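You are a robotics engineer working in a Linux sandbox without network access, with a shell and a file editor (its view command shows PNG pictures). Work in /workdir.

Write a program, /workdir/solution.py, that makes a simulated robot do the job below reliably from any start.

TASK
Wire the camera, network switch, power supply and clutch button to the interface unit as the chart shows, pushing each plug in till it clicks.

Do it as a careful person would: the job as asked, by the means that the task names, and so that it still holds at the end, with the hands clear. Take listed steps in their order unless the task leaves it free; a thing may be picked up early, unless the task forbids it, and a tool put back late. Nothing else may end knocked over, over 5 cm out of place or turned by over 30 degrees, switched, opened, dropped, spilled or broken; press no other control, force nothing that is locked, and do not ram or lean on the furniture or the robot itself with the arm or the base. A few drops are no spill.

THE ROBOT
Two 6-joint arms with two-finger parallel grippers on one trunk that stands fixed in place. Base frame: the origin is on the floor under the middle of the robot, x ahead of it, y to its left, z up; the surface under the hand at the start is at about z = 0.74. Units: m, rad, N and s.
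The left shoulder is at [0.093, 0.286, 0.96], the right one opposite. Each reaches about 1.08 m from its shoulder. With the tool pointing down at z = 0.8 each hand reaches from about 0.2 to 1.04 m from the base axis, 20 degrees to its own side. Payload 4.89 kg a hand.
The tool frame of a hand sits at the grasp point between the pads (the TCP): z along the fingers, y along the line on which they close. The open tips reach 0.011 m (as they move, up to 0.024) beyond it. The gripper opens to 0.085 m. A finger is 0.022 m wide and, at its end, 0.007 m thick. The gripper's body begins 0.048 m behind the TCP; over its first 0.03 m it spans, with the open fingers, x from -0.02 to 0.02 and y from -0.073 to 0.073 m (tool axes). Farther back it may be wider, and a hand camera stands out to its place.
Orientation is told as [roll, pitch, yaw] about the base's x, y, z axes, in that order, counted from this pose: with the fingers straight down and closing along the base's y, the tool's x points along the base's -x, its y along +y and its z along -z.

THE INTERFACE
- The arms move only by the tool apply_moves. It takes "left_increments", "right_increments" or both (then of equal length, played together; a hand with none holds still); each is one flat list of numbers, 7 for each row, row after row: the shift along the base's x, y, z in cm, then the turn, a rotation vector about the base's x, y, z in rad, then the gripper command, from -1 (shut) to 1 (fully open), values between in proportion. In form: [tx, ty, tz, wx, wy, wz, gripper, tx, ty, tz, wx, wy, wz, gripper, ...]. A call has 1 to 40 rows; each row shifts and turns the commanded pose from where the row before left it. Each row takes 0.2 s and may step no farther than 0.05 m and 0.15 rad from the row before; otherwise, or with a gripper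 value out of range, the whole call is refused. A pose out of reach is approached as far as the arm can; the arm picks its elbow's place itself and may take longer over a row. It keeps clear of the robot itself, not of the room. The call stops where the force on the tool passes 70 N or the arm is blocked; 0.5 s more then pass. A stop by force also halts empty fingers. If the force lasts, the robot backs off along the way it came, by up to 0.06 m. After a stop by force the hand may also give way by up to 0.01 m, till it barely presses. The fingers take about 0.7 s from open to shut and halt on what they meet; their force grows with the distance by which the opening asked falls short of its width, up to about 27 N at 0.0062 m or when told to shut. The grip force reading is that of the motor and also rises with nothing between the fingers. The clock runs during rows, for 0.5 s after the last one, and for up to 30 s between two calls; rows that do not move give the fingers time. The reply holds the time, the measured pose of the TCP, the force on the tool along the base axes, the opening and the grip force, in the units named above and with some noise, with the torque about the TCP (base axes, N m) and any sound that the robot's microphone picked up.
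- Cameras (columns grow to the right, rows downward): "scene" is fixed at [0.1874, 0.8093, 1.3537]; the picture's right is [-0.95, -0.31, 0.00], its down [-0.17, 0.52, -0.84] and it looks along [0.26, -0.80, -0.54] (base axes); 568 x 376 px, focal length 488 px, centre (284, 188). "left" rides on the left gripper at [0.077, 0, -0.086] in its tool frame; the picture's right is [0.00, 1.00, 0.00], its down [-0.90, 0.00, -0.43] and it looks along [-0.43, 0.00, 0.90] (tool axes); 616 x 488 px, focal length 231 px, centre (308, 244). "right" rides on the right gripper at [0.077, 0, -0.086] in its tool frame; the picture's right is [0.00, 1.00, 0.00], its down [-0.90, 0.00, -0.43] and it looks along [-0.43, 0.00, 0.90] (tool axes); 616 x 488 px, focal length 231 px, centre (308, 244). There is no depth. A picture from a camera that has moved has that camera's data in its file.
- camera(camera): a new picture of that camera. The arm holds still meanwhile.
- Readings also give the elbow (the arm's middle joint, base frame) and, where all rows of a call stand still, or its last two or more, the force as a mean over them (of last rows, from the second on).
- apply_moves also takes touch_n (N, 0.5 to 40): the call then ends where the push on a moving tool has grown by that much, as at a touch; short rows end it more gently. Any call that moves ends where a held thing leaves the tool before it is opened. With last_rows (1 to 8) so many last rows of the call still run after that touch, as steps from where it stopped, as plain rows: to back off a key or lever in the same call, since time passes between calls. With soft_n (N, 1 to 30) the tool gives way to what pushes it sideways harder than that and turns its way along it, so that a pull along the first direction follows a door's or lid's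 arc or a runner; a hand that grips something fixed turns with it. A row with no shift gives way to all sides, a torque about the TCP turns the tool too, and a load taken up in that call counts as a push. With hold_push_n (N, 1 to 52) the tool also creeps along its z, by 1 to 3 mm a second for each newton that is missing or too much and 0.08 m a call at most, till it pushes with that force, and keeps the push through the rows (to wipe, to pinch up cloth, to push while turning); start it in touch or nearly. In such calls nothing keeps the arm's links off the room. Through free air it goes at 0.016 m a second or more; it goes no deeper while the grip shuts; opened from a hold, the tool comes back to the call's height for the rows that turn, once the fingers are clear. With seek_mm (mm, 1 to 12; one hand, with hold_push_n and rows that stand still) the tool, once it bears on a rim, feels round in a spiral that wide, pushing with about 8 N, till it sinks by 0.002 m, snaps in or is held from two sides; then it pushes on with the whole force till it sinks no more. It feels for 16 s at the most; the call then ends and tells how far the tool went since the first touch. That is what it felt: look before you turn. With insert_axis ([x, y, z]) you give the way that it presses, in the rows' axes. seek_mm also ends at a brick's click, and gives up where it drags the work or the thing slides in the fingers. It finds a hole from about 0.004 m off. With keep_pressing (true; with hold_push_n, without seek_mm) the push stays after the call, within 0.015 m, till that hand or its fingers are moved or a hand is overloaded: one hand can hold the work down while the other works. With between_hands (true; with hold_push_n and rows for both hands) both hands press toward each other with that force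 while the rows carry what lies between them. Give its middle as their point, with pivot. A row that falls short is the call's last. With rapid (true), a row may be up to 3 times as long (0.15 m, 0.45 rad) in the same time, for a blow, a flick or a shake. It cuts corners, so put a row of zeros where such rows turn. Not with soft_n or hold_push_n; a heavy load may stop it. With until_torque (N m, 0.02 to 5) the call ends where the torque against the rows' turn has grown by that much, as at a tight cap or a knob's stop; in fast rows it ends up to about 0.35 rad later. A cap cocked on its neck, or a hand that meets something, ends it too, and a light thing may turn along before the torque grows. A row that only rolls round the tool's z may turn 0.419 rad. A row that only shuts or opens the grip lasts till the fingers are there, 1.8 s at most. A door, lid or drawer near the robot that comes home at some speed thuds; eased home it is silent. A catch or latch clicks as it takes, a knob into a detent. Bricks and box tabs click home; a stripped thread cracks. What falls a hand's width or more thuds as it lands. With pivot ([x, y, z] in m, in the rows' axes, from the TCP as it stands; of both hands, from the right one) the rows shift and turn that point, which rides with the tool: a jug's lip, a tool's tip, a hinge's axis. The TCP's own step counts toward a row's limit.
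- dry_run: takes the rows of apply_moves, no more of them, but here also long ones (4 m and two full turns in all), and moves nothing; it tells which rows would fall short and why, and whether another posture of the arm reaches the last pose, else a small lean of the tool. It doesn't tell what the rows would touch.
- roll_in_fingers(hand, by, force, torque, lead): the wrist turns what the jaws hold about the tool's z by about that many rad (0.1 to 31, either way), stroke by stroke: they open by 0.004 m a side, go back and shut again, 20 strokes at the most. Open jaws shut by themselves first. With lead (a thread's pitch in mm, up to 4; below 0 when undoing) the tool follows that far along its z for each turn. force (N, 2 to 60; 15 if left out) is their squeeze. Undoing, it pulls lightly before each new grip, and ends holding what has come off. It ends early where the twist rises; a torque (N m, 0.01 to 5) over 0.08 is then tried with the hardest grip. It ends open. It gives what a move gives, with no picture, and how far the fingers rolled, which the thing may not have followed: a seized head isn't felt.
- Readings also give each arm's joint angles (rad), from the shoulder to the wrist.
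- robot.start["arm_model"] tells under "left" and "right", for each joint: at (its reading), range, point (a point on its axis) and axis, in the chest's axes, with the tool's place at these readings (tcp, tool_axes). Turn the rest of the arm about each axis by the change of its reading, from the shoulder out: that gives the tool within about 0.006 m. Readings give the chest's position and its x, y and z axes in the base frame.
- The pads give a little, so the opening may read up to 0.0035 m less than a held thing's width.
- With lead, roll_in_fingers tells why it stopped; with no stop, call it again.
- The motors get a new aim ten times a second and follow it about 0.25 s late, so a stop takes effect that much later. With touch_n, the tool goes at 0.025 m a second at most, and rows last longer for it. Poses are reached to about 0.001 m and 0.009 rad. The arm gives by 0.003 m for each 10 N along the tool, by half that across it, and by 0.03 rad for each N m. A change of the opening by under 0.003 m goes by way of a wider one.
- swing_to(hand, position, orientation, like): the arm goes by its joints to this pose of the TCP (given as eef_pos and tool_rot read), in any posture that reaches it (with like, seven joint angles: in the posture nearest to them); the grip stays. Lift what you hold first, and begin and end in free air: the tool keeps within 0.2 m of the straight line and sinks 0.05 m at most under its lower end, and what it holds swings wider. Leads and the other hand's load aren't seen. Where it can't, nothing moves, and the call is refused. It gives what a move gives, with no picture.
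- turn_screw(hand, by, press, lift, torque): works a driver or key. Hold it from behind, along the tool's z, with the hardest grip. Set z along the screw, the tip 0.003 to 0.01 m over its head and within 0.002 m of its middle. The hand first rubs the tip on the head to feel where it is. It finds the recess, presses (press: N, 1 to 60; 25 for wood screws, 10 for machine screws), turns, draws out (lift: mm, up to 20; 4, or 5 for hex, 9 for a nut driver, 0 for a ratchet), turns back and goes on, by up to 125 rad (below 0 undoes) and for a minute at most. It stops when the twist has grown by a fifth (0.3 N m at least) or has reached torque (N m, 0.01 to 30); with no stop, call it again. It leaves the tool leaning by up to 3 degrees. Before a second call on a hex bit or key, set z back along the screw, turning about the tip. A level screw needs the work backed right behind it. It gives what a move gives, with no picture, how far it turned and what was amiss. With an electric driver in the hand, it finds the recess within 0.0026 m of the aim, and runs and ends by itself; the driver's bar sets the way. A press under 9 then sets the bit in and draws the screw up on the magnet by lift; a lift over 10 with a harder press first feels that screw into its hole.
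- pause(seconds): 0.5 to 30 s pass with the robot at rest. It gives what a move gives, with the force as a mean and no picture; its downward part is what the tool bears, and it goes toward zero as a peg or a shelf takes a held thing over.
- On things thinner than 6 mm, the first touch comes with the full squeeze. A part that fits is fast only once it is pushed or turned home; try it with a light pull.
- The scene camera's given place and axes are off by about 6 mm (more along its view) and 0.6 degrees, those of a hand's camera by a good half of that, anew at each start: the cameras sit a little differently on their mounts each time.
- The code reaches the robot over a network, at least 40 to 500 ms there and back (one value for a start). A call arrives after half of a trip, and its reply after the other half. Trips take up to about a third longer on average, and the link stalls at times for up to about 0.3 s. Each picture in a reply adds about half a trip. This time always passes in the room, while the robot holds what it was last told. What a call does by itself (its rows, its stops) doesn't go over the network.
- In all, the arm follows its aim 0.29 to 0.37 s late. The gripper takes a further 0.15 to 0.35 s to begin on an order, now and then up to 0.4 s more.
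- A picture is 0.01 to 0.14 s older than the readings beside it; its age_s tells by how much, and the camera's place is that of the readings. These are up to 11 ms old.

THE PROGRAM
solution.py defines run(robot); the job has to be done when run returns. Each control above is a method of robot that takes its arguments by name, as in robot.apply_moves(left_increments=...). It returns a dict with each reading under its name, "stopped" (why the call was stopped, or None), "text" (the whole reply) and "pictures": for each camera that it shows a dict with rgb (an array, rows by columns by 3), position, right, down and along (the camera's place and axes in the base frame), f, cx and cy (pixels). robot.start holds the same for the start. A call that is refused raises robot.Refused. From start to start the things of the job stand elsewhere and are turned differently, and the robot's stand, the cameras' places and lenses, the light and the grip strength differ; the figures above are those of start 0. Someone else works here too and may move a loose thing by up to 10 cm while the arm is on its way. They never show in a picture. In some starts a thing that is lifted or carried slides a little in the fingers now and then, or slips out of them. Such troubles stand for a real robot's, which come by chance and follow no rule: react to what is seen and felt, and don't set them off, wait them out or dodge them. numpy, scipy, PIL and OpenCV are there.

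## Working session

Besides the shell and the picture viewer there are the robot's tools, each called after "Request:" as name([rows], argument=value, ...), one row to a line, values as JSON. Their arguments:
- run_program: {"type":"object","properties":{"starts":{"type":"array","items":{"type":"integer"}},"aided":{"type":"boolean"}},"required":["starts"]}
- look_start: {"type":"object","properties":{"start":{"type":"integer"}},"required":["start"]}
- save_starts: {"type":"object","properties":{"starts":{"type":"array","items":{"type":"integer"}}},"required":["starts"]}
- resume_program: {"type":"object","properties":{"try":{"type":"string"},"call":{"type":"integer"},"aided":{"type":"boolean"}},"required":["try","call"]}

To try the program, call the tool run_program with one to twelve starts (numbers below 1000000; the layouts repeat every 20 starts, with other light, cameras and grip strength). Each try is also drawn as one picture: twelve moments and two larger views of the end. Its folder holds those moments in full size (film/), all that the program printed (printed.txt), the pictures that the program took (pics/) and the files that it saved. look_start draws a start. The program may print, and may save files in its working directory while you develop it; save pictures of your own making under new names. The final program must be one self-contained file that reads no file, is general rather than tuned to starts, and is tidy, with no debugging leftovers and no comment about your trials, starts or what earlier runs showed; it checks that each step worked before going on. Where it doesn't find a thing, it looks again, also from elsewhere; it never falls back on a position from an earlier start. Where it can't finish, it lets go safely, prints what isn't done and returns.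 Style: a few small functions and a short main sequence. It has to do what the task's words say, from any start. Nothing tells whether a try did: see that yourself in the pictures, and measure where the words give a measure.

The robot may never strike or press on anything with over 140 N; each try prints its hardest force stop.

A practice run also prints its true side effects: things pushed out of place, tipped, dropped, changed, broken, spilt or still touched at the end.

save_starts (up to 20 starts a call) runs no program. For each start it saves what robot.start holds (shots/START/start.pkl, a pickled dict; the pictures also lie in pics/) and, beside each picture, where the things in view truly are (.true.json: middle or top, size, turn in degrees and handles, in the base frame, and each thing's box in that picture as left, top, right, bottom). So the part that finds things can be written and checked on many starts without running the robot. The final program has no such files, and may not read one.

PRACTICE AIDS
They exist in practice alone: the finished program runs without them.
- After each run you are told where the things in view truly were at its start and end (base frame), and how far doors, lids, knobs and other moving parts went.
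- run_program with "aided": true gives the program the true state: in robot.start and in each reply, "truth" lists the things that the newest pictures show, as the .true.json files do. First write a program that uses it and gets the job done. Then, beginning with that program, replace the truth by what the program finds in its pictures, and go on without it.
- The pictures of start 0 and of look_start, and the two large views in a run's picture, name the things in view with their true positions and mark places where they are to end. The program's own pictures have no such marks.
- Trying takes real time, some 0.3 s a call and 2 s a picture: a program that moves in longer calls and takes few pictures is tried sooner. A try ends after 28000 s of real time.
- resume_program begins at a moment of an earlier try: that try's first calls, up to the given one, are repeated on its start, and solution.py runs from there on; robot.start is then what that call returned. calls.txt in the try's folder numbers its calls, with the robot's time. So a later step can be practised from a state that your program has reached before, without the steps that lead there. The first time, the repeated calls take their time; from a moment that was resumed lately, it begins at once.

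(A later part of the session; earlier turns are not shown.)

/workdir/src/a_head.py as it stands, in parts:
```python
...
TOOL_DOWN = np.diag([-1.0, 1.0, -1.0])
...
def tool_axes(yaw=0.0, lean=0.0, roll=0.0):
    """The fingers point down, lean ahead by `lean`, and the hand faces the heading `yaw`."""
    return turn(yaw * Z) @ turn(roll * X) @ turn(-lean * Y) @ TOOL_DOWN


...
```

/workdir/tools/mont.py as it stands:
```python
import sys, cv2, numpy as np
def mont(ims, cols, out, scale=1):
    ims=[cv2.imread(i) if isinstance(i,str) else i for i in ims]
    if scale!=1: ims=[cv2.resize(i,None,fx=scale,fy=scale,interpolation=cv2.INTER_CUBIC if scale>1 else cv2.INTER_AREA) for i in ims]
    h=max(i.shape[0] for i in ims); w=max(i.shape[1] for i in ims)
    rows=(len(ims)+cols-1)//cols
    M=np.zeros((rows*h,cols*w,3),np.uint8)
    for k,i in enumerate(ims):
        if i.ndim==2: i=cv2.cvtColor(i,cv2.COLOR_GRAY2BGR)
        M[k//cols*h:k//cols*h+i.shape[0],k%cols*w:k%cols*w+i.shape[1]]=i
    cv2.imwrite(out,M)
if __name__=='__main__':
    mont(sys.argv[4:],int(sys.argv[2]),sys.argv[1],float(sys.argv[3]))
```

```bash
cd /workdir; cat > tools/base.py <<'E'
import time, pickle
LOG=open('log.txt','w')
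def log(*a):
    print(*a,file=LOG,flush=True)
np.set_printoptions(precision=4,suppress=True,linewidth=200)
class Arm:
    def __init__(s, robot, side):
        s.robot, s.side = robot, side
        s.take(robot.start); s.cp, s.cR = s.p, s.R
        s.width = s.opening if s.r[side+'_grasp_force']<5 else 0
    def take(s, r):
        s.r = r
        s.p = np.array(r[s.side+'_eef_pos'])
        s.R = Rotation.from_euler('xyz', r[s.side+'_tool_rot']).as_matrix() @ TOOL_DOWN
        s.opening=r[s.side+'_opening']
        return r
    def go(s, p=None, R=None, width=None, step=0.04, still=0, **kw):
        if width is not None: s.width = width
        g=float(np.clip(s.width/0.0425-1,-1,1))
        p=s.cp if p is None else np.array(p); R=s.cR if R is None else R
        d = p-s.cp; w = Rotation.from_matrix(R @ s.cR.T).as_rotvec()
        n = int(max(1, np.ceil(np.linalg.norm(d)/step), np.ceil(np.linalg.norm(w)/0.13)))
        rows = [[*(d*100/n), *(w/n), g]]*n + [[0]*6+[g]]*still
        t=time.time()
        r = s.take(s.robot.apply_moves(**{s.side+'_increments': [float(x) for row in rows for x in row]}, **kw))
        s.cp,s.cR=(p,R) if not r['stopped'] and 'hold_push_n' not in kw else (s.p,s.R)
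        extra={k:v for k,v in r.items() if not k.startswith(('left','right','chest','text','truth','pictures','time_s','stopped'))}
        log('go', s.side[0], p, 'err', np.round((s.p-p)*1000,1), r[s.side+'_tool_rot'], 'F', r[s.side+'_contact_force'], 'T', r[s.side+'_torque'],'op', s.opening, r[s.side+'_grasp_force'], r['stopped'] or '', extra or '', 'real %.1f'%(time.time()-t), 't', r['time_s'])
        return r
    def look(s,cam=None):
        r = s.robot.camera(camera=cam or s.side)
        s.truth=r.get('truth')
        return r['pictures'][cam or s.side]
def plugs(truth,colour):
    return [t for t in (truth['things'] if isinstance(truth,dict) else truth) if t['name']==colour+' plug']
TIP={'blue':0.009,'yellow':0.013,'red':0.010,'green':0.014}
E
cat src/a_head.py tools/base.py > solution.py; cat >> solution.py <<'E'
def run(robot):
    L, R = Arm(robot,'left'), Arm(robot,'right')
    R.go([0.45,-0.25,1.0])
    for lean in (0,0.3):
        L.go([0.30,0.25,0.79],tool_axes(0,lean),width=0.034,still=3)
        L.go([0.30,0.25,0.755],touch_n=2,step=0.002)
        L.go([0.30,0.25,0.79])
    L.go([0.36,0.1,0.85])
    lean=0.25
    yaw=np.radians(109); u=np.array([np.cos(yaw),np.sin(yaw),0])
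    front=np.array([0.387,0.067,0.747])+u*(0.0245-0.009)
    Rg=tool_axes(yaw,lean)
    low=0.024*np.cos(lean)+0.011*np.sin(lean)
    h=low+0.0015-0.007
    p=front-u*(0.018+h*np.tan(lean))+Z*h
    L.go(p+Z*0.04,Rg,still=2); L.look()
    L.go(p,step=0.01,still=2); L.look()
    L.go(width=0,still=1); 
    held=L.R.T@(front+u*0.009-L.p); ax=L.R.T@u; log('held',held,ax)
    L.look()
    L.go(p+Z*0.07,step=0.02,still=1); L.look()
    S=np.array([0.5654,0.1263,0.780]); Ri=tool_axes(0,lean)
    L.go(S-0.03*X+0.04*Z-Ri@held,Ri,step=0.02)
    L.go(S-0.012*X-Ri@held,Ri,step=0.02,still=2); L.look(); L.look('scene')
    log(plugs(L.truth,'blue'))
E
```

```text
(no output)
```

Request:
run_program(starts=[0], aided=true)

```text
start 0: the program ran to its end; ended at 35 s after 20 calls; force stops 0; side effects: none; picture: runs/006_start0/film.png
truly, at the start (base frame, m): blue lead middle [0.416, -0.094, 0.743]; blue plug middle [0.387, 0.067, 0.747], turned 19.0 degrees; blue plug middle [0.339, 0.05, 0.747], turned 19.0 degrees; yellow lead middle [0.495, -0.057, 0.743]; yellow plug middle [0.499, 0.079, 0.747], turned 9.0 degrees; yellow plug middle [0.449, 0.071, 0.747], turned 9.0 degrees; red lead middle [0.376, 0.281, 0.743]; red plug middle [0.391, 0.148, 0.747], turned 176.0 degrees; red plug middle [0.341, 0.151, 0.747], turned 176.0 degrees; green lead middle [0.5, 0.353, 0.743]; green plug middle [0.539, 0.192, 0.747], turned -175.0 degrees; green plug middle [0.489, 0.187, 0.747], turned -175.0 degrees
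truly, at the end (base frame, m): blue lead middle [0.416, -0.094, 0.743]; blue plug middle [0.387, 0.067, 0.747], turned 19.0 degrees; blue plug middle [0.339, 0.05, 0.747], turned 19.0 degrees; yellow lead middle [0.495, -0.057, 0.743]; yellow plug middle [0.499, 0.079, 0.747], turned 9.0 degrees; yellow plug middle [0.449, 0.071, 0.747], turned 9.0 degrees; red lead middle [0.376, 0.281, 0.743]; red plug middle [0.391, 0.148, 0.747], turned 176.0 degrees; red plug middle [0.341, 0.151, 0.747], turned 176.0 degrees; green lead middle [0.5, 0.353, 0.743]; green plug middle [0.539, 0.192, 0.747], turned -175.0 degrees; green plug middle [0.489, 0.187, 0.747], turned -175.0 degrees; wiring chart middle [0.837, 0.067, 0.873], turned -84.0 degrees; thumb nut middle [0.53, -0.48, 0.747], turned -90.0 degrees; gear cover middle [0.63, -0.49, 0.76], turned -90.0 degrees; thumb nut middle [0.53, -0.54, 0.747], turned -90.0 degrees
```

```bash
cd /workdir; ls runs/006_start0; cat runs/006_start0/log.txt; tail -1 runs/006_start0/calls.txt;  python3 tools/mont.py v/a.png 3 1 $(ls runs/006_start0/pics/*.png | grep -v 000_ | head -12)
```

```text
calls.txt
film
film.png
log.txt
pics
printed.txt
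solution.py
go r [ 0.45 -0.25  1.  ] err [0.6 2.3 2.8] [0.004, 0.0, 0.0] F [-0.2, -0.7, -0.3] T [0.03, -0.01, -0.02] op 0.085 0.0   real 0.8 t 2.0
go l [0.3  0.25 0.79] err [0.9 1.3 0.3] [0.0, 0.002, 0.0] F [-0.5, 0.3, -0.3] T [-0.02, -0.01, 0.01] op 0.0341 0.0   real 1.3 t 5.3
go l [0.3   0.25  0.755] err [ 0.6 -0.3  8. ] [0.0, 0.002, 0.0] F [0.5, -0.5, -1.1] T [-0.01, 0.02, -0.01] op 0.0341 0.1 stopped in row 17 (left hand): the force on the tool changed by as much as was asked; the commanded pose now lies on the row's line, as far along as the tool got  real 1.7 t 9.3
go l [0.3  0.25 0.79] err [-0.6 -2.2  0. ] [0.0, 0.0, 0.0] F [-0.3, -0.3, 0.4] T [0.0, -0.04, 0.01] op 0.0341 0.0   real 0.5 t 10.2
go l [0.3  0.25 0.79] err [-1.  -0.9 -0.8] [0.0, -0.122, 0.0] F [0.3, 0.7, -0.2] T [-0.01, -0.05, 0.01] op 0.0341 0.1   real 0.6 t 11.4
go l [0.3   0.25  0.755] err [ 1.2 -0.5 30.2] [0.0, -0.122, 0.0] F [0.1, 0.3, -0.6] T [-0.04, -0.03, -0.01] op 0.0341 0.1   real 1.8 t 15.8
go l [0.3  0.25 0.79] err [ 0.4 -0.8 31.7] [-0.002, -0.127, 0.0] F [-0.5, 0.7, 0.2] T [0.01, 0.01, -0.02] op 0.0341 0.1   real 0.5 t 16.7
go l [0.36 0.1  0.85] err [-1.5  0.  30.3] [0.002, -0.126, 0.0] F [0.6, 0.4, 1.1] T [0.02, 0.0, 0.02] op 0.0341 0.1   real 0.9 t 18.5
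go l [0.3895 0.0597 0.8075] err [ 1.6 -1.3 32. ] [-0.002, -0.075, 1.901] F [0.7, 0.0, -0.5] T [0.0, 0.01, 0.02] op 0.0341 0.1   real 1.7 t 22.6
go l [0.3895 0.0597 0.7675] err [ 2.8 -0.9 31.6] [-0.002, -0.075, 1.901] F [-0.2, 0.3, -0.5] T [-0.01, 0.03, 0.0] op 0.0341 0.1   real 0.9 t 25.0
go l [0.3895 0.0597 0.7675] err [ 2.8 -0.9 31.7] [-0.002, -0.075, 1.901] F [0.0, -0.8, -0.4] T [0.04, -0.03, 0.0] op 0.0 19.6   real 0.7 t 26.7
held [-0.03    0.0025  0.0546] [-0.9972  0.0016  0.0749]
go l [0.3895 0.0597 0.8375] err [-0.4 -1.6 31.1] [-0.002, -0.075, 1.901] F [-0.4, 0.4, 0.7] T [0.01, 0.03, -0.02] op 0.0 19.7   real 0.9 t 28.6
go l [0.4929 0.1238 0.8655] err [ 2.2 -2.5 31.2] [-0.004, -0.075, -0.002] F [0.0, 0.3, -0.4] T [-0.01, 0.02, -0.02] op 0.0 19.7   real 1.8 t 32.5
go l [0.5109 0.1238 0.8255] err [ 1.5 -1.7 31.6] [-0.004, -0.075, -0.002] F [-0.1, 0.9, -0.8] T [-0.03, -0.03, 0.01] op 0.0 19.8   real 0.9 t 34.3
[{'name': 'blue plug', 'centre': [0.387, 0.067, 0.747], 'size': [0.018, 0.014, 0.049], 'yaw': 19.0, 'tilt': 90, 'foot_top_z': [0.74, 0.754]}, {'name': 'blue plug', 'centre': [0.339, 0.05, 0.747], 'size': [0.018, 0.014, 0.049], 'yaw': 19.0, 'tilt': 90, 'foot_top_z': [0.74, 0.754]}]
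20 34.5 s camera
```

View /workdir/v/a.png

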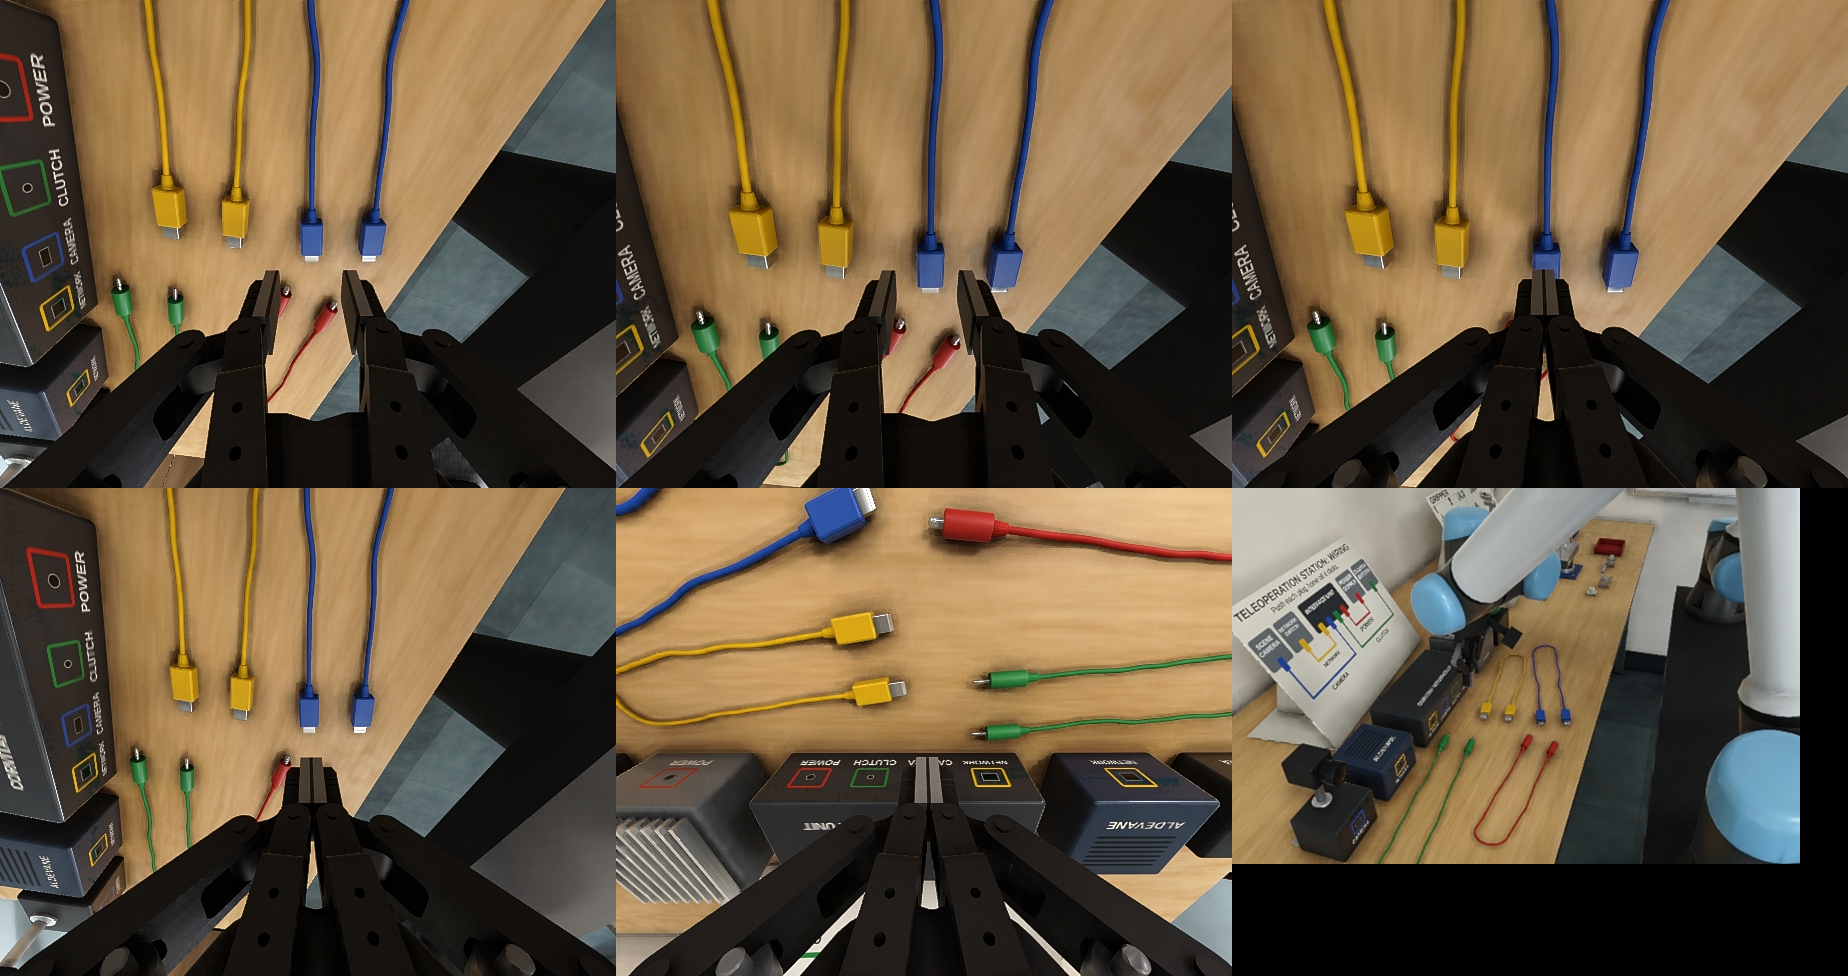

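```bash
cd /workdir; python3 - <<'E'
s=open('tools/base.py').read()
s=s.replace("        extra={","""        if np.linalg.norm(s.p-s.cp)>0.006 or np.linalg.norm(s.R-s.cR)>0.04:
            s.cp,s.cR=s.p,s.R; log('SHORT',[l for l in r['text'].split('\\n') if not l.startswith(('left_','right_','chest','time'))])
        extra={""")
open('tools/base.py','w').write(s)
E
cat src/a_head.py tools/base.py > solution.py; cat >> solution.py <<'E'
def dry(A,p,R):
    d=np.array(p)-A.cp; w=Rotation.from_matrix(R@A.cR.T).as_rotvec()
    r=A.robot.dry_run(**{A.side+'_increments':[float(x) for x in [*(d*100),*w,1]]})
    return r
def run(robot):
    L, R = Arm(robot,'left'), Arm(robot,'right')
    R.go([0.45,-0.45,1.0])
    L.go([0.4,0.2,0.85])
    log(dry(L,[0.3,0.25,0.79],tool_axes(0,0.3)))
    log(dry(L,[0.4,0.15,0.79],tool_axes(0,0.3)))
    L.go([0.3,0.25,0.79],tool_axes(0,0.3))
    L.go([0.4,0.0,0.85],tool_axes(0,0.0))
    for x,y in ((0.2,-0.1),(0.25,-0.25),(0.25,0.1),(0.3,0.3),(0.4,0.4),(0.45,0.45),(0.45,0.3),(0.6,-0.3),(0.55,0.5)):
        for lean in (0,0.25):
            out=[]
            for yaw in (-3,-2.3,-1.5,-0.75,0,0.75,1.5,2.3,3):
                t=dry(L,[x,y,0.767],tool_axes(yaw,lean))['text']
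                out.append(t)
            log(x,y,lean,[len(t) for t in out])
            if lean and (x,y) in ((0.4,0.4),(0.6,-0.3)): log(set(out))
E
```

```text
(no output)
```

Request:
run_program(starts=[0])

```text
start 0: the program ran to its end; ended at 25 s after 168 calls; force stops 0; side effects: none; picture: runs/007_start0/film.png
truly, at the start (base frame, m): blue lead middle [0.416, -0.094, 0.743]; blue plug middle [0.387, 0.067, 0.747], turned 19.0 degrees; blue plug middle [0.339, 0.05, 0.747], turned 19.0 degrees; yellow lead middle [0.495, -0.057, 0.743]; yellow plug middle [0.499, 0.079, 0.747], turned 9.0 degrees; yellow plug middle [0.449, 0.071, 0.747], turned 9.0 degrees; red lead middle [0.376, 0.281, 0.743]; red plug middle [0.391, 0.148, 0.747], turned 176.0 degrees; red plug middle [0.341, 0.151, 0.747], turned 176.0 degrees; green lead middle [0.5, 0.353, 0.743]; green plug middle [0.539, 0.192, 0.747], turned -175.0 degrees; green plug middle [0.489, 0.187, 0.747], turned -175.0 degrees
truly, at the end (base frame, m): blue lead middle [0.416, -0.094, 0.743]; blue plug middle [0.387, 0.067, 0.747], turned 19.0 degrees; blue plug middle [0.339, 0.05, 0.747], turned 19.0 degrees; yellow lead middle [0.495, -0.057, 0.743]; yellow plug middle [0.499, 0.079, 0.747], turned 9.0 degrees; yellow plug middle [0.449, 0.071, 0.747], turned 9.0 degrees; red lead middle [0.376, 0.281, 0.743]; red plug middle [0.391, 0.148, 0.747], turned 176.0 degrees; red plug middle [0.341, 0.151, 0.747], turned 176.0 degrees; green lead middle [0.5, 0.353, 0.743]; green plug middle [0.539, 0.192, 0.747], turned -175.0 degrees; green plug middle [0.489, 0.187, 0.747], turned -175.0 degrees; thumb nut middle [0.53, -0.48, 0.747], turned -90.0 degrees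; new pinion middle [0.4, -0.55, 0.751], turned -90.0 degrees; thumb nut middle [0.53, -0.54, 0.747], turned -90.0 degrees; gear cover middle [0.63, -0.49, 0.76], turned -90.0 degrees
```

```bash
cd /workdir; cat runs/007_start0/log.txt | cut -c1-2500
```

```text
go r [ 0.45 -0.45  1.  ] err [-1.3 -0.2 -2.2] [0.004, 0.0, 0.0] F [-0.1, -0.7, -0.3] T [0.04, 0.0, -0.02] op 0.085 0.0   real 1.2 t 3.0
go l [0.4  0.2  0.85] err [3.4 2.3 0.4] [0.002, 0.0, 0.0] F [-0.5, 0.2, -0.3] T [0.01, 0.04, -0.04] op 0.0853 0.1   real 1.0 t 5.3
{'stopped': None, 'text': "left hand would fall short: row 1 (row 1: the arm would meet the robot's body; short by 0.025 m and 0.052 rad; another posture of the arm reaches the last pose)", 'left hand would fall short': "row 1 (row 1: the arm would meet the robot's body; short by 0.025 m and 0.052 rad; another posture of the arm reaches the last pose)", 'pictures': {}}
{'stopped': None, 'text': 'every row is in reach', 'every row is in reach': '', 'pictures': {}}
SHORT ["left hand out of reach, approached as far as the arm can: row 4 (row 4: the arm would meet the robot's body; short by 0.025 m and 0.07 rad)", "left joints allow a turn about the tool's z of: [3.142, -2.793]"]
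go l [0.3  0.25 0.79] err [21.8 -8.  11.7] [-0.002, -0.239, 0.0] F [0.2, -0.1, 0.9] T [-0.01, 0.02, -0.02] op 0.0853 0.2   real 0.8 t 7.1
go l [0.4  0.   0.85] err [-1.5 -2.1  0.5] [0.003, 0.002, -0.004] F [0.6, -0.4, -0.3] T [0.04, 0.01, -0.03] op 0.0853 0.0   real 0.9 t 9.3
0.2 -0.1 0 [21, 160, 160, 160, 21, 160, 160, 166, 165]
0.2 -0.1 0.25 [21, 160, 160, 159, 21, 159, 160, 166, 166]
0.25 -0.25 0 [21, 21, 21, 21, 21, 21, 21, 166, 166]
0.25 -0.25 0.25 [21, 21, 21, 21, 235, 235, 235, 166, 164]
0.25 0.1 0 [21, 21, 21, 21, 21, 21, 21, 21, 166]
0.25 0.1 0.25 [21, 21, 21, 21, 21, 21, 21, 21, 166]
0.3 0.3 0 [236, 237, 237, 238, 236, 239, 239, 239, 237]
0.3 0.3 0.25 [21, 21, 160, 160, 160, 241, 21, 21, 21]
0.4 0.4 0 [166, 21, 21, 21, 21, 21, 21, 21, 21]
0.4 0.4 0.25 [166, 21, 21, 21, 236, 21, 21, 21, 21]
{'left hand would fall short: row 1 (row 1: joint 6 at its end (1 is at the shoulder); short by 0.027 m and 0.209 rad; another posture of the arm reaches the last pose)', 'every row is in reach', "left hand would fall short: row 1 (row 1: the arm would meet the robot's body; short by 0.008 m and 0.0 rad; no clear posture reaches the last pose from here; it does with the tool turned by [-0.262, 0.0, -0.07] rad about the base axes)"}
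0.45 0.45 0 [166, 21, 21, 21, 21, 21, 21, 21, 21]
0.45 0.45 0.25 [165, 21, 21, 21, 21, 21, 21, 21, 21]
0.45 0.3 0 [21, 21, 21, 21, 21, 21, 21, 21, 21]
0.45 0.3 0.25 [21, 21, 21, 21, 21, 21, 21, 21, 21]
0.6 -0.3 0 [21, 21, 21, 21, 21, 21, 21, 21, 166]
0.6 -0.3 0.25 [247, 21, 21, 21, 21, 21, 247, 246, 244]
{'left hand would fall short: row 1 (row 1: joint 3 at its end (1 is at the shoulder); short by 0.005 m and 0.035 rad; no clear posture reaches the last pose from here; it does with the tool turned by [-0.157, -0.209, 0.052] rad about the base axes)', 'left hand would fall short: row 1 (row 1: joint 3 at its end (1 is at the shoulder); short by 0.019 m and 0.07 rad; no clear posture reaches the last pose from here; it does with the tool turned by [-0.401, -0.332, -0.087] rad about the base axes)', 'left hand would fall short: row 1 (row 1: joint 6 at its end (1 is at the shoulder); short by 0.081 m and 0.663 rad; no clear posture reaches the last pose from here; it does with the tool turned by [-0.07, -0.524, 0.0] rad about the base axes)', 'left hand would fall short: row 1 (row 1: joint 3 at its end (1 is at the shoulder); short by 0.037 m and 0.209 rad; no clear posture reaches the last pose from here; it does with the tool turned by [-0.524, 0.017, 0.087] rad about the base axes)', 'every row is in reach'}
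0.55 0.5 0 [166, 21, 21, 21, 21, 21, 21, 21, 21]
0.55 0.5 0.25 [165, 21, 21, 21, 21, 21, 21, 21, 21]
```

```bash
cd /workdir; cat src/a_head.py tools/base.py > solution.py; sed -n '/^def run/,$p' runs/006_start0/solution.py | sed 's/\[0.30,0.25/[0.42,0.45/; s/\[0.30,0.25/[0.42,0.45/' | sed 's/0.42,0.45/0.44,0.50/' >> solution.py; tail -25 solution.py | head -8
```

```text
def run(robot):
    L, R = Arm(robot,'left'), Arm(robot,'right')
    R.go([0.45,-0.25,1.0])
    for lean in (0,0.3):
        L.go([0.44,0.50,0.79],tool_axes(0,lean),width=0.034,still=3)
        L.go([0.44,0.50,0.755],touch_n=2,step=0.002)
        L.go([0.44,0.50,0.79])
    L.go([0.36,0.1,0.85])
```

Request:
run_program(starts=[0], aided=true)

```text
start 0: the program ran to its end; ended at 36 s after 20 calls; force stops 0; side effects: station blue lead a is still touched; picture: runs/008_start0/film.png
truly, at the start (base frame, m): blue lead middle [0.416, -0.094, 0.743]; blue plug middle [0.387, 0.067, 0.747], turned 19.0 degrees; blue plug middle [0.339, 0.05, 0.747], turned 19.0 degrees; yellow lead middle [0.495, -0.057, 0.743]; yellow plug middle [0.499, 0.079, 0.747], turned 9.0 degrees; yellow plug middle [0.449, 0.071, 0.747], turned 9.0 degrees; red lead middle [0.376, 0.281, 0.743]; red plug middle [0.391, 0.148, 0.747], turned 176.0 degrees; red plug middle [0.341, 0.151, 0.747], turned 176.0 degrees; green lead middle [0.5, 0.353, 0.743]; green plug middle [0.539, 0.192, 0.747], turned -175.0 degrees; green plug middle [0.489, 0.187, 0.747], turned -175.0 degrees
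truly, at the end (base frame, m): blue lead middle [0.444, -0.025, 0.749]; blue plug middle [0.529, 0.123, 0.782], turned -89.0 degrees; blue plug middle [0.336, 0.052, 0.747], turned 8.0 degrees; yellow lead middle [0.495, -0.057, 0.743]; yellow plug middle [0.499, 0.079, 0.747], turned 9.0 degrees; yellow plug middle [0.449, 0.071, 0.747], turned 9.0 degrees; red lead middle [0.376, 0.281, 0.743]; red plug middle [0.391, 0.148, 0.747], turned 176.0 degrees; red plug middle [0.341, 0.151, 0.747], turned 176.0 degrees; green lead middle [0.5, 0.353, 0.743]; green plug middle [0.539, 0.192, 0.747], turned -175.0 degrees; green plug middle [0.489, 0.187, 0.747], turned -175.0 degrees; wiring chart middle [0.837, 0.067, 0.873], turned -84.0 degrees; thumb nut middle [0.53, -0.48, 0.747], turned -90.0 degrees; gear cover middle [0.63, -0.49, 0.76], turned -90.0 degrees; thumb nut middle [0.53, -0.54, 0.747], turned -90.0 degrees
```

```bash
cd /workdir; D=$(ls -d runs/* | tail -1); cut -c1-330 $D/log.txt; tail -1 $D/calls.txt;  python3 tools/mont.py v/a.png 3 1 $(ls $D/pics/*.png | grep -v 000_ | head -12)
```

```text
go r [ 0.45 -0.25  1.  ] err [0.5 2.  2.6] [0.004, 0.0, 0.0] F [-0.1, -0.9, -0.3] T [0.05, 0.0, -0.02] op 0.085 0.0   real 0.9 t 2.0
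go l [0.44 0.5  0.79] err [3.  2.  0.2] [0.0, 0.002, 0.0] F [-0.5, 0.3, -0.3] T [-0.02, -0.01, 0.01] op 0.0341 0.0   real 1.2 t 5.0
go l [0.44  0.5   0.755] err [0.9 0.  7.9] [0.0, 0.002, 0.0] F [-0.2, 0.6, 0.1] T [0.02, -0.03, 0.0] op 0.0341 0.1 stopped in row 17 (left hand): the force on the tool changed by as much as was asked; the commanded pose now lies on the row's line, as far along as the tool got  real 1.5 t 8.9
go l [0.44 0.5  0.79] err [-0.6 -2.7  0.1] [0.002, 0.002, 0.0] F [-0.2, -0.7, 0.4] T [0.01, 0.02, 0.0] op 0.0341 0.0   real 0.6 t 9.9
go l [0.44 0.5  0.79] err [-0.7 -1.1 -1. ] [0.0, -0.3, -0.002] F [-0.1, -1.2, 0.1] T [-0.02, -0.03, 0.01] op 0.0341 0.1   real 0.8 t 11.8
go l [0.44  0.5   0.755] err [-0.3 -0.1 10.4] [0.0, -0.3, -0.002] F [-0.3, 1.2, 0.6] T [-0.01, 0.01, -0.02] op 0.0341 0.1 stopped in row 15 (left hand): the force on the tool changed by as much as was asked; the commanded pose now lies on the row's line, as far along as the tool got  real 1.4 t 15.4
go l [0.44 0.5  0.79] err [-0.6  0.8  1. ] [0.0, -0.302, -0.002] F [-0.1, -0.4, 1.2] T [0.01, -0.02, 0.0] op 0.0341 0.2   real 0.7 t 16.4
go l [0.36 0.1  0.85] err [-0.4  0.3  0.9] [0.003, -0.302, -0.002] F [0.3, -0.3, -0.4] T [-0.02, 0.01, -0.02] op 0.0341 0.0   real 1.2 t 19.3
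go l [0.3895 0.0597 0.8075] err [-0.1  0.8  3. ] [-0.002, -0.248, 1.906] F [0.6, 0.9, -0.9] T [-0.02, 0.01, 0.01] op 0.0341 0.1   real 1.8 t 23.6
go l [0.3895 0.0597 0.7675] err [1.5 0.4 2.8] [-0.002, -0.25, 1.906] F [0.6, -0.7, 0.4] T [-0.01, 0.01, 0.01] op 0.0341 0.0   real 1.2 t 25.9
go l [0.3895 0.0597 0.7675] err [1.6 0.4 2.9] [-0.002, -0.25, 1.906] F [0.7, 0.1, -0.1] T [0.03, 0.02, -0.01] op 0.0178 26.8   real 1.2 t 27.7
held [-0.0256  0.0016  0.0307] [-0.9689 -0.0031  0.2474]
go l [0.3895 0.0597 0.8375] err [-2.2  0.4  2.2] [-0.002, -0.25, 1.906] F [-0.5, 0.7, -0.7] T [-0.03, -0.01, 0.0] op 0.0178 27.2   real 1.7 t 29.6
go l [0.503  0.1247 0.8434] err [ 0.9 -1.1  2.1] [-0.002, -0.255, 0.002] F [0.1, 0.1, -0.6] T [0.0, 0.03, 0.0] op 0.0178 27.5   real 5.4 t 33.5
go l [0.521  0.1247 0.8034] err [-0.4 -1.7  2.4] [-0.002, -0.255, 0.003] F [-0.1, 0.7, 0.2] T [-0.02, -0.03, 0.01] op 0.0178 26.5   real 2.3 t 35.3
[{'name': 'blue plug', 'centre': [0.529, 0.123, 0.782], 'size': [0.018, 0.014, 0.049], 'yaw': -89.0, 'tilt': 90, 'foot_top_z': [0.775, 0.79]}, {'name': 'blue plug', 'centre': [0.336, 0.052, 0.747], 'size': [0.018, 0.014, 0.049], 'yaw': 8.0, 'tilt': 90, 'foot_top_z': [0.74, 0.754]}]
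20 35.5 s camera
```

View /workdir/v/a.png

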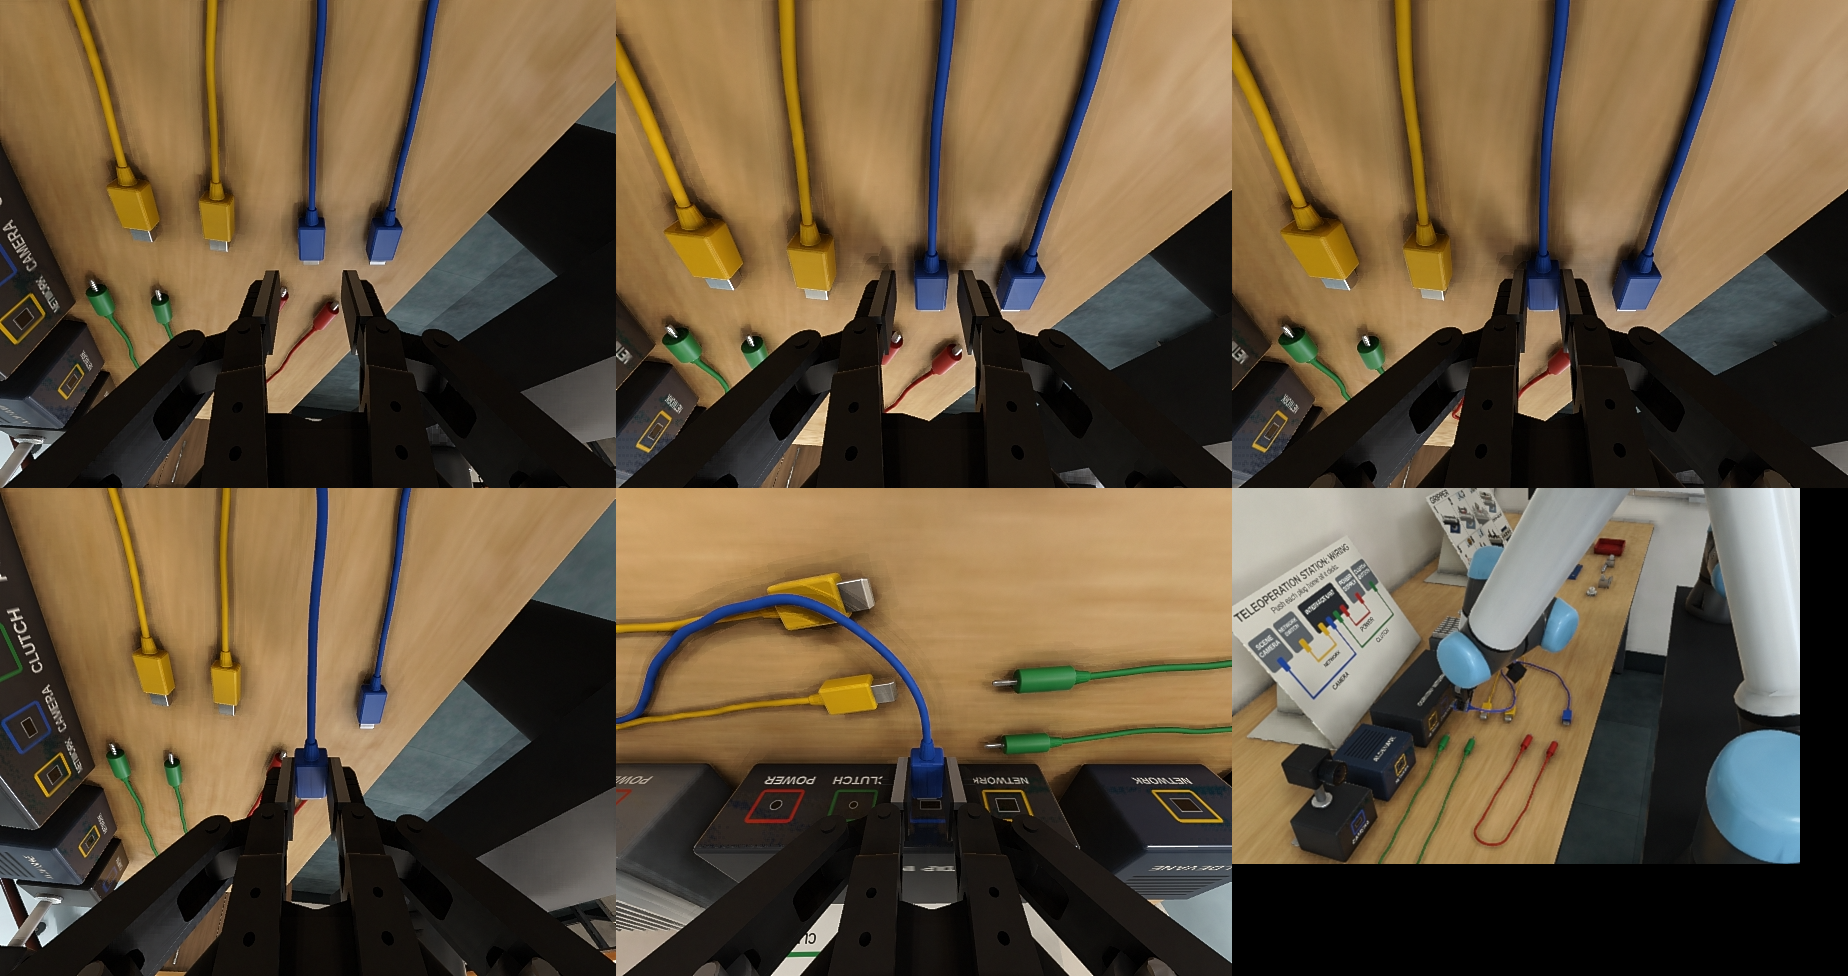

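```bash
cd /workdir; cat >> tools/base.py <<'E'
def settle(A,p,R=None,tol=0.0005,n=5):
    R=A.cR if R is None else R
    for i in range(n):
        if np.linalg.norm(A.p-p)<tol: break
        A.cp=A.p
        A.go(p,R)
E
cat src/a_head.py tools/base.py > solution.py; cat >> solution.py <<'E'
def run(robot):
    L, R = Arm(robot,'left'), Arm(robot,'right')
    L.width=0
    held=np.array([-0.0256,0.0,0.0307])
    S=np.array([0.5654,0.1263,0.780]); Ri=tool_axes(0,0.25)
    settle(L,S-0.003*X-Ri@held,Ri)
    L.look()
    for i in range(18):
        r=L.go(L.cp+0.001*X,still=2)
        if abs(r['left_contact_force'][0])>30: break
    log(r['text'])
    L.look(); log(plugs(L.truth,'blue'))
E
sed -i 's/s.take(robot.start); s.cp/s.take(robot.start if side+"_eef_pos" in robot.start else robot.pause(seconds=0.5)); s.cp/' tools/base.py solution.py
```

```text
(no output)
```

Request:
resume_program(try="008_start0", call=18, aided=true)

```text
start 0: the program ran to its end; ended at 65 s after 25 calls; force stops 0; side effects: station blue lead a is still touched; picture: runs/009_start0/film.png
truly, at the start (base frame, m): blue lead middle [0.416, -0.094, 0.743]; blue plug middle [0.387, 0.067, 0.747], turned 19.0 degrees; blue plug middle [0.339, 0.05, 0.747], turned 19.0 degrees; yellow lead middle [0.495, -0.057, 0.743]; yellow plug middle [0.499, 0.079, 0.747], turned 9.0 degrees; yellow plug middle [0.449, 0.071, 0.747], turned 9.0 degrees; red lead middle [0.376, 0.281, 0.743]; red plug middle [0.391, 0.148, 0.747], turned 176.0 degrees; red plug middle [0.341, 0.151, 0.747], turned 176.0 degrees; green lead middle [0.5, 0.353, 0.743]; green plug middle [0.539, 0.192, 0.747], turned -175.0 degrees; green plug middle [0.489, 0.187, 0.747], turned -175.0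 degrees
truly, at the end (base frame, m): blue lead middle [0.449, -0.023, 0.749]; blue plug middle [0.55, 0.126, 0.78], turned -90.0 degrees; blue plug middle [0.336, 0.052, 0.747], turned 8.0 degrees; yellow lead middle [0.495, -0.057, 0.743]; yellow plug middle [0.499, 0.079, 0.747], turned 9.0 degrees; yellow plug middle [0.449, 0.071, 0.747], turned 9.0 degrees; red lead middle [0.376, 0.281, 0.743]; red plug middle [0.391, 0.148, 0.747], turned 176.0 degrees; red plug middle [0.341, 0.151, 0.747], turned 176.0 degrees; green lead middle [0.5, 0.353, 0.743]; green plug middle [0.539, 0.192, 0.747], turned -175.0 degrees; green plug middle [0.489, 0.187, 0.747], turned -175.0 degrees; wiring chart middle [0.837, 0.067, 0.873], turned -84.0 degrees; thumb nut middle [0.53, -0.48, 0.747], turned -90.0 degrees; gear cover middle [0.63, -0.49, 0.76], turned -90.0 degrees; thumb nut middle [0.53, -0.54, 0.747], turned -90.0 degrees
```

```bash
cd /workdir; D=$(ls -d runs/* | tail -1); cut -c1-330 $D/log.txt; tail -1 $D/calls.txt; ls $D/pics
```

```text
go l [0.53   0.1263 0.8034] err [-0.6  1.6  0.3] [0.003, -0.253, 0.002] F [-0.2, 0.8, 0.1] T [0.03, -0.02, 0.0] op 0.0179 26.9   real 1.0 t 36.1
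go l [0.53   0.1263 0.8034] err [ 0.3 -1.4 -0.2] [0.003, -0.251, 0.002] F [-0.2, 0.4, -0.3] T [0.02, -0.03, 0.01] op 0.0179 26.6   real 0.9 t 37.1
go l [0.53   0.1263 0.8034] err [-0.3  0.4  0.2] [0.003, -0.253, 0.002] F [-0.1, -0.6, 0.2] T [0.0, 0.03, 0.01] op 0.0179 26.7   real 0.8 t 38.0
go l [0.53   0.1263 0.8034] err [ 0.9 -0.1 -0.2] [0.003, -0.253, 0.002] F [0.4, 0.6, -0.5] T [0.0, -0.05, 0.02] op 0.0179 26.5   real 1.1 t 39.1
go l [0.53   0.1263 0.8034] err [ 0.7  0.7 -0.2] [0.003, -0.253, 0.002] F [0.1, 0.3, -0.7] T [-0.04, -0.03, 0.0] op 0.0179 26.2   real 0.9 t 40.1
go l [0.531  0.1263 0.8034] err [0.7 0.2 0.9] [0.003, -0.253, 0.002] F [0.3, 0.8, -0.6] T [0.0, -0.01, 0.05] op 0.0179 26.8   real 1.0 t 41.6
go l [0.532  0.1263 0.8034] err [ 1.3  0.9 -0.3] [-0.005, -0.253, -0.003] F [0.1, 0.0, -1.1] T [0.0, -0.02, 0.02] op 0.0179 26.2   real 1.4 t 43.0
go l [0.533  0.1263 0.8034] err [ 0.8  1.  -0.2] [-0.004, -0.251, -0.003] F [-1.7, -0.1, -0.9] T [-0.04, 0.06, -0.01] op 0.0179 27.4   real 1.0 t 44.3
go l [0.534  0.1263 0.8034] err [-0.2  1.1 -0.4] [-0.004, -0.251, -0.003] F [-2.3, -1.8, -0.2] T [-0.06, 0.06, 0.0] op 0.0179 27.2   real 0.9 t 45.7
go l [0.535  0.1263 0.8034] err [-0.3  0.5 -0.3] [-0.004, -0.249, -0.003] F [-3.6, -1.9, 0.0] T [0.01, 0.04, -0.02] op 0.0179 26.8   real 1.2 t 47.1
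go l [0.536  0.1263 0.8034] err [-0.8  0.5 -0.3] [-0.005, -0.249, -0.005] F [-4.8, -2.6, 1.0] T [-0.08, 0.08, -0.05] op 0.0179 26.8   real 1.0 t 48.4
go l [0.537  0.1263 0.8034] err [-1.6  0.6 -0.4] [-0.005, -0.248, -0.005] F [-4.9, -2.5, 0.3] T [-0.08, 0.08, -0.05] op 0.0179 26.5   real 0.9 t 49.8
go l [0.538  0.1263 0.8034] err [-1.3  0.  -0. ] [-0.003, -0.248, -0.005] F [-6.8, -1.8, 2.2] T [-0.07, 0.08, -0.07] op 0.0179 26.9   real 1.3 t 51.2
go l [0.539  0.1263 0.8034] err [-1.9  0.1 -0.2] [-0.002, -0.246, -0.004] F [-8.3, -1.0, 1.8] T [-0.04, 0.16, -0.02] op 0.0179 26.8   real 1.1 t 52.6
go l [0.54   0.1263 0.8034] err [-2.6  0.  -0.2] [-0.002, -0.244, -0.004] F [-9.4, 0.6, 1.0] T [-0.02, 0.17, -0.04] op 0.0179 26.4   real 1.0 t 54.0
go l [0.541  0.1263 0.8034] err [-3.3  0.2 -0.2] [-0.006, -0.244, -0.005] F [-9.5, -3.0, 1.3] T [-0.1, 0.19, -0.06] op 0.0179 26.5   real 1.0 t 55.3
go l [0.542  0.1263 0.8034] err [-4.1  0.2 -0.2] [-0.007, -0.242, -0.007] F [-10.0, -4.1, 1.8] T [-0.1, 0.25, -0.07] op 0.0179 26.3   real 0.8 t 56.7
go l [0.543  0.1263 0.8034] err [-2.3  0.2 -0.1] [-0.003, -0.244, -0.006] F [-9.2, -1.3, 0.3] T [-0.1, 0.19, -0.06] op 0.0179 26.9   real 1.3 t 58.0
go l [0.544  0.1263 0.8034] err [-2.  -0.1 -0. ] [-0.003, -0.244, -0.004] F [-8.6, -1.3, 0.9] T [-0.03, 0.16, -0.03] op 0.0179 27.4  {'heard': 'snap'} real 1.2 t 59.4
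go l [0.545  0.1263 0.8034] err [-2.6  0.1  0.1] [-0.005, -0.241, -0.005] F [-10.0, -3.0, -1.3] T [-0.07, 0.28, -0.05] op 0.0179 26.7   real 1.0 t 60.8
go l [0.546  0.1263 0.8034] err [-3.6  0.  -0. ] [-0.003, -0.243, -0.004] F [-13.1, -0.8, 1.9] T [-0.05, 0.23, -0.01] op 0.0179 26.2   real 0.8 t 62.1
go l [0.547  0.1263 0.8034] err [-4.5  0.   0.1] [-0.003, -0.241, -0.004] F [-16.1, -1.5, 2.7] T [-0.04, 0.28, 0.0] op 0.0179 26.7   real 1.0 t 63.5
go l [0.548  0.1263 0.8034] err [-5.5  0.   0.1] [-0.003, -0.241, -0.004] F [-15.8, -2.4, 1.7] T [-0.08, 0.23, -0.01] op 0.0179 27.3   real 0.9 t 64.8
time_s: 64.8
left_eef_pos: [0.5425, 0.1263, 0.8035]
left_tool_rot: [-0.003, -0.241, -0.004]
left_contact_force: [-15.8, -2.4, 1.7]
left_mean force: [-15.94, -1.55, 2.48]
left_torque: [-0.08, 0.23, -0.01]
left_opening: 0.0179
left_grasp_force: 27.3
left_joint angles: [0.34, 0.45, 0.0, 2.107, 2.786, 1.646, 0.326]
left_elbow: [0.2299, 0.3539, 1.3435]
right_eef_pos: [0.4501, -0.2475, 1.0029]
right_tool_rot: [0.0, 0.0, 0.0]
right_contact_force: [0.1, 0.4, -0.3]
right_mean force: [0.28, 0.31, -0.06]
right_torque: [0.0, 0.04, 0.02]
right_opening: 0.085
right_grasp_force: 0.1
right_joint angles: [0.096, -0.148, 0.0, 2.072, 1.925, 1.571, 0.096]
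right_elbow: [-0.004, -0.418, 1.3769]
left joints allow a turn about the tool's z of: [3.316, -2.618]
chest position: [-0.0003, 0.0, 0.96]
chest axes: [[1.0, 0.0, 0.0004], [0.0, 1.0, 0.0], [-0.0004, 0.0, 1.0]]
[{'name': 'blue plug', 'centre': [0.55, 0.126, 0.78], 'size': [0.018, 0.014, 0.049], 'yaw': -90.0, 'tilt': 90, 'foot_top_z': [0.773, 0.787]}, {'name': 'blue plug', 'centre': [0.336, 0.052, 0.747], 'size': [0.018, 0.014, 0.049], 'yaw': 8.0, 'tilt': 90, 'foot_top_z': [0.74, 0.754]}]
43 65.0 s camera
030_left.json
030_left.png
054_left.json
054_left.png
```

```bash
cd /workdir; cat src/a_head.py tools/base.py > solution.py; cat >> solution.py <<'E'
def run(robot):
    L, R = Arm(robot,'left'), Arm(robot,'right')
    L.width=0
    held=np.array([-0.0256,0.0,0.0307])
    S=np.array([0.5654,0.1263,0.780]); Ri=tool_axes(0,0.25)
    L.go(L.cp-0.0055*X); L.cp=L.p
    for i in range(14):
        r=L.go(L.cp-0.0015*X,still=2)
    for off in ((0,0.0015,0),(0,0,-0.0015),(0,0.0025,0.002)):
        L.go(S-0.005*X-Ri@held+off,Ri)
        settle(L,S-0.003*X-Ri@held+off,Ri,n=3)
        L.look(); log(plugs(L.truth,'blue')[0])
        r=L.go(L.cp+0.012*X,touch_n=5,step=0.002)
        r=L.go(still=3,hold_push_n=16,seek_mm=4,insert_axis=[1,0,0])
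        log([l for l in r['text'].split('\n') if not l.startswith(('left_','right_','chest','time'))])
        L.look(); log(plugs(L.truth,'blue')[0])
        L.go(L.p-0.02*X,step=0.004)
E
```

```text
(no output)
```

Request:
resume_program(try="009_start0", call=42, aided=true)

```text
start 0: the program ran to its end; ended at 127 s after 41 calls; force stops 0; side effects: station blue lead a is still touched; picture: runs/010_start0/film.png
truly, at the start (base frame, m): blue lead middle [0.416, -0.094, 0.743]; blue plug middle [0.387, 0.067, 0.747], turned 19.0 degrees; blue plug middle [0.339, 0.05, 0.747], turned 19.0 degrees; yellow lead middle [0.495, -0.057, 0.743]; yellow plug middle [0.499, 0.079, 0.747], turned 9.0 degrees; yellow plug middle [0.449, 0.071, 0.747], turned 9.0 degrees; red lead middle [0.376, 0.281, 0.743]; red plug middle [0.391, 0.148, 0.747], turned 176.0 degrees; red plug middle [0.341, 0.151, 0.747], turned 176.0 degrees; green lead middle [0.5, 0.353, 0.743]; green plug middle [0.539, 0.192, 0.747], turned -175.0 degrees; green plug middle [0.489, 0.187, 0.747], turned -175.0 degrees
truly, at the end (base frame, m): blue lead middle [0.446, -0.025, 0.75]; blue plug middle [0.53, 0.125, 0.781], turned -91.0 degrees; blue plug middle [0.336, 0.052, 0.747], turned 7.0 degrees; yellow lead middle [0.494, -0.057, 0.743]; yellow plug middle [0.499, 0.079, 0.747], turned 9.0 degrees; yellow plug middle [0.447, 0.07, 0.747], turned 8.0 degrees; red lead middle [0.376, 0.281, 0.743]; red plug middle [0.391, 0.148, 0.747], turned 176.0 degrees; red plug middle [0.341, 0.151, 0.747], turned 176.0 degrees; green lead middle [0.5, 0.353, 0.743]; green plug middle [0.539, 0.192, 0.747], turned -175.0 degrees; green plug middle [0.489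, 0.187, 0.747], turned -175.0 degrees; wiring chart middle [0.837, 0.067, 0.873], turned -84.0 degrees; thumb nut middle [0.53, -0.48, 0.747], turned -90.0 degrees; gear cover middle [0.63, -0.49, 0.76], turned -90.0 degrees; thumb nut middle [0.53, -0.54, 0.747], turned -90.0 degrees
```

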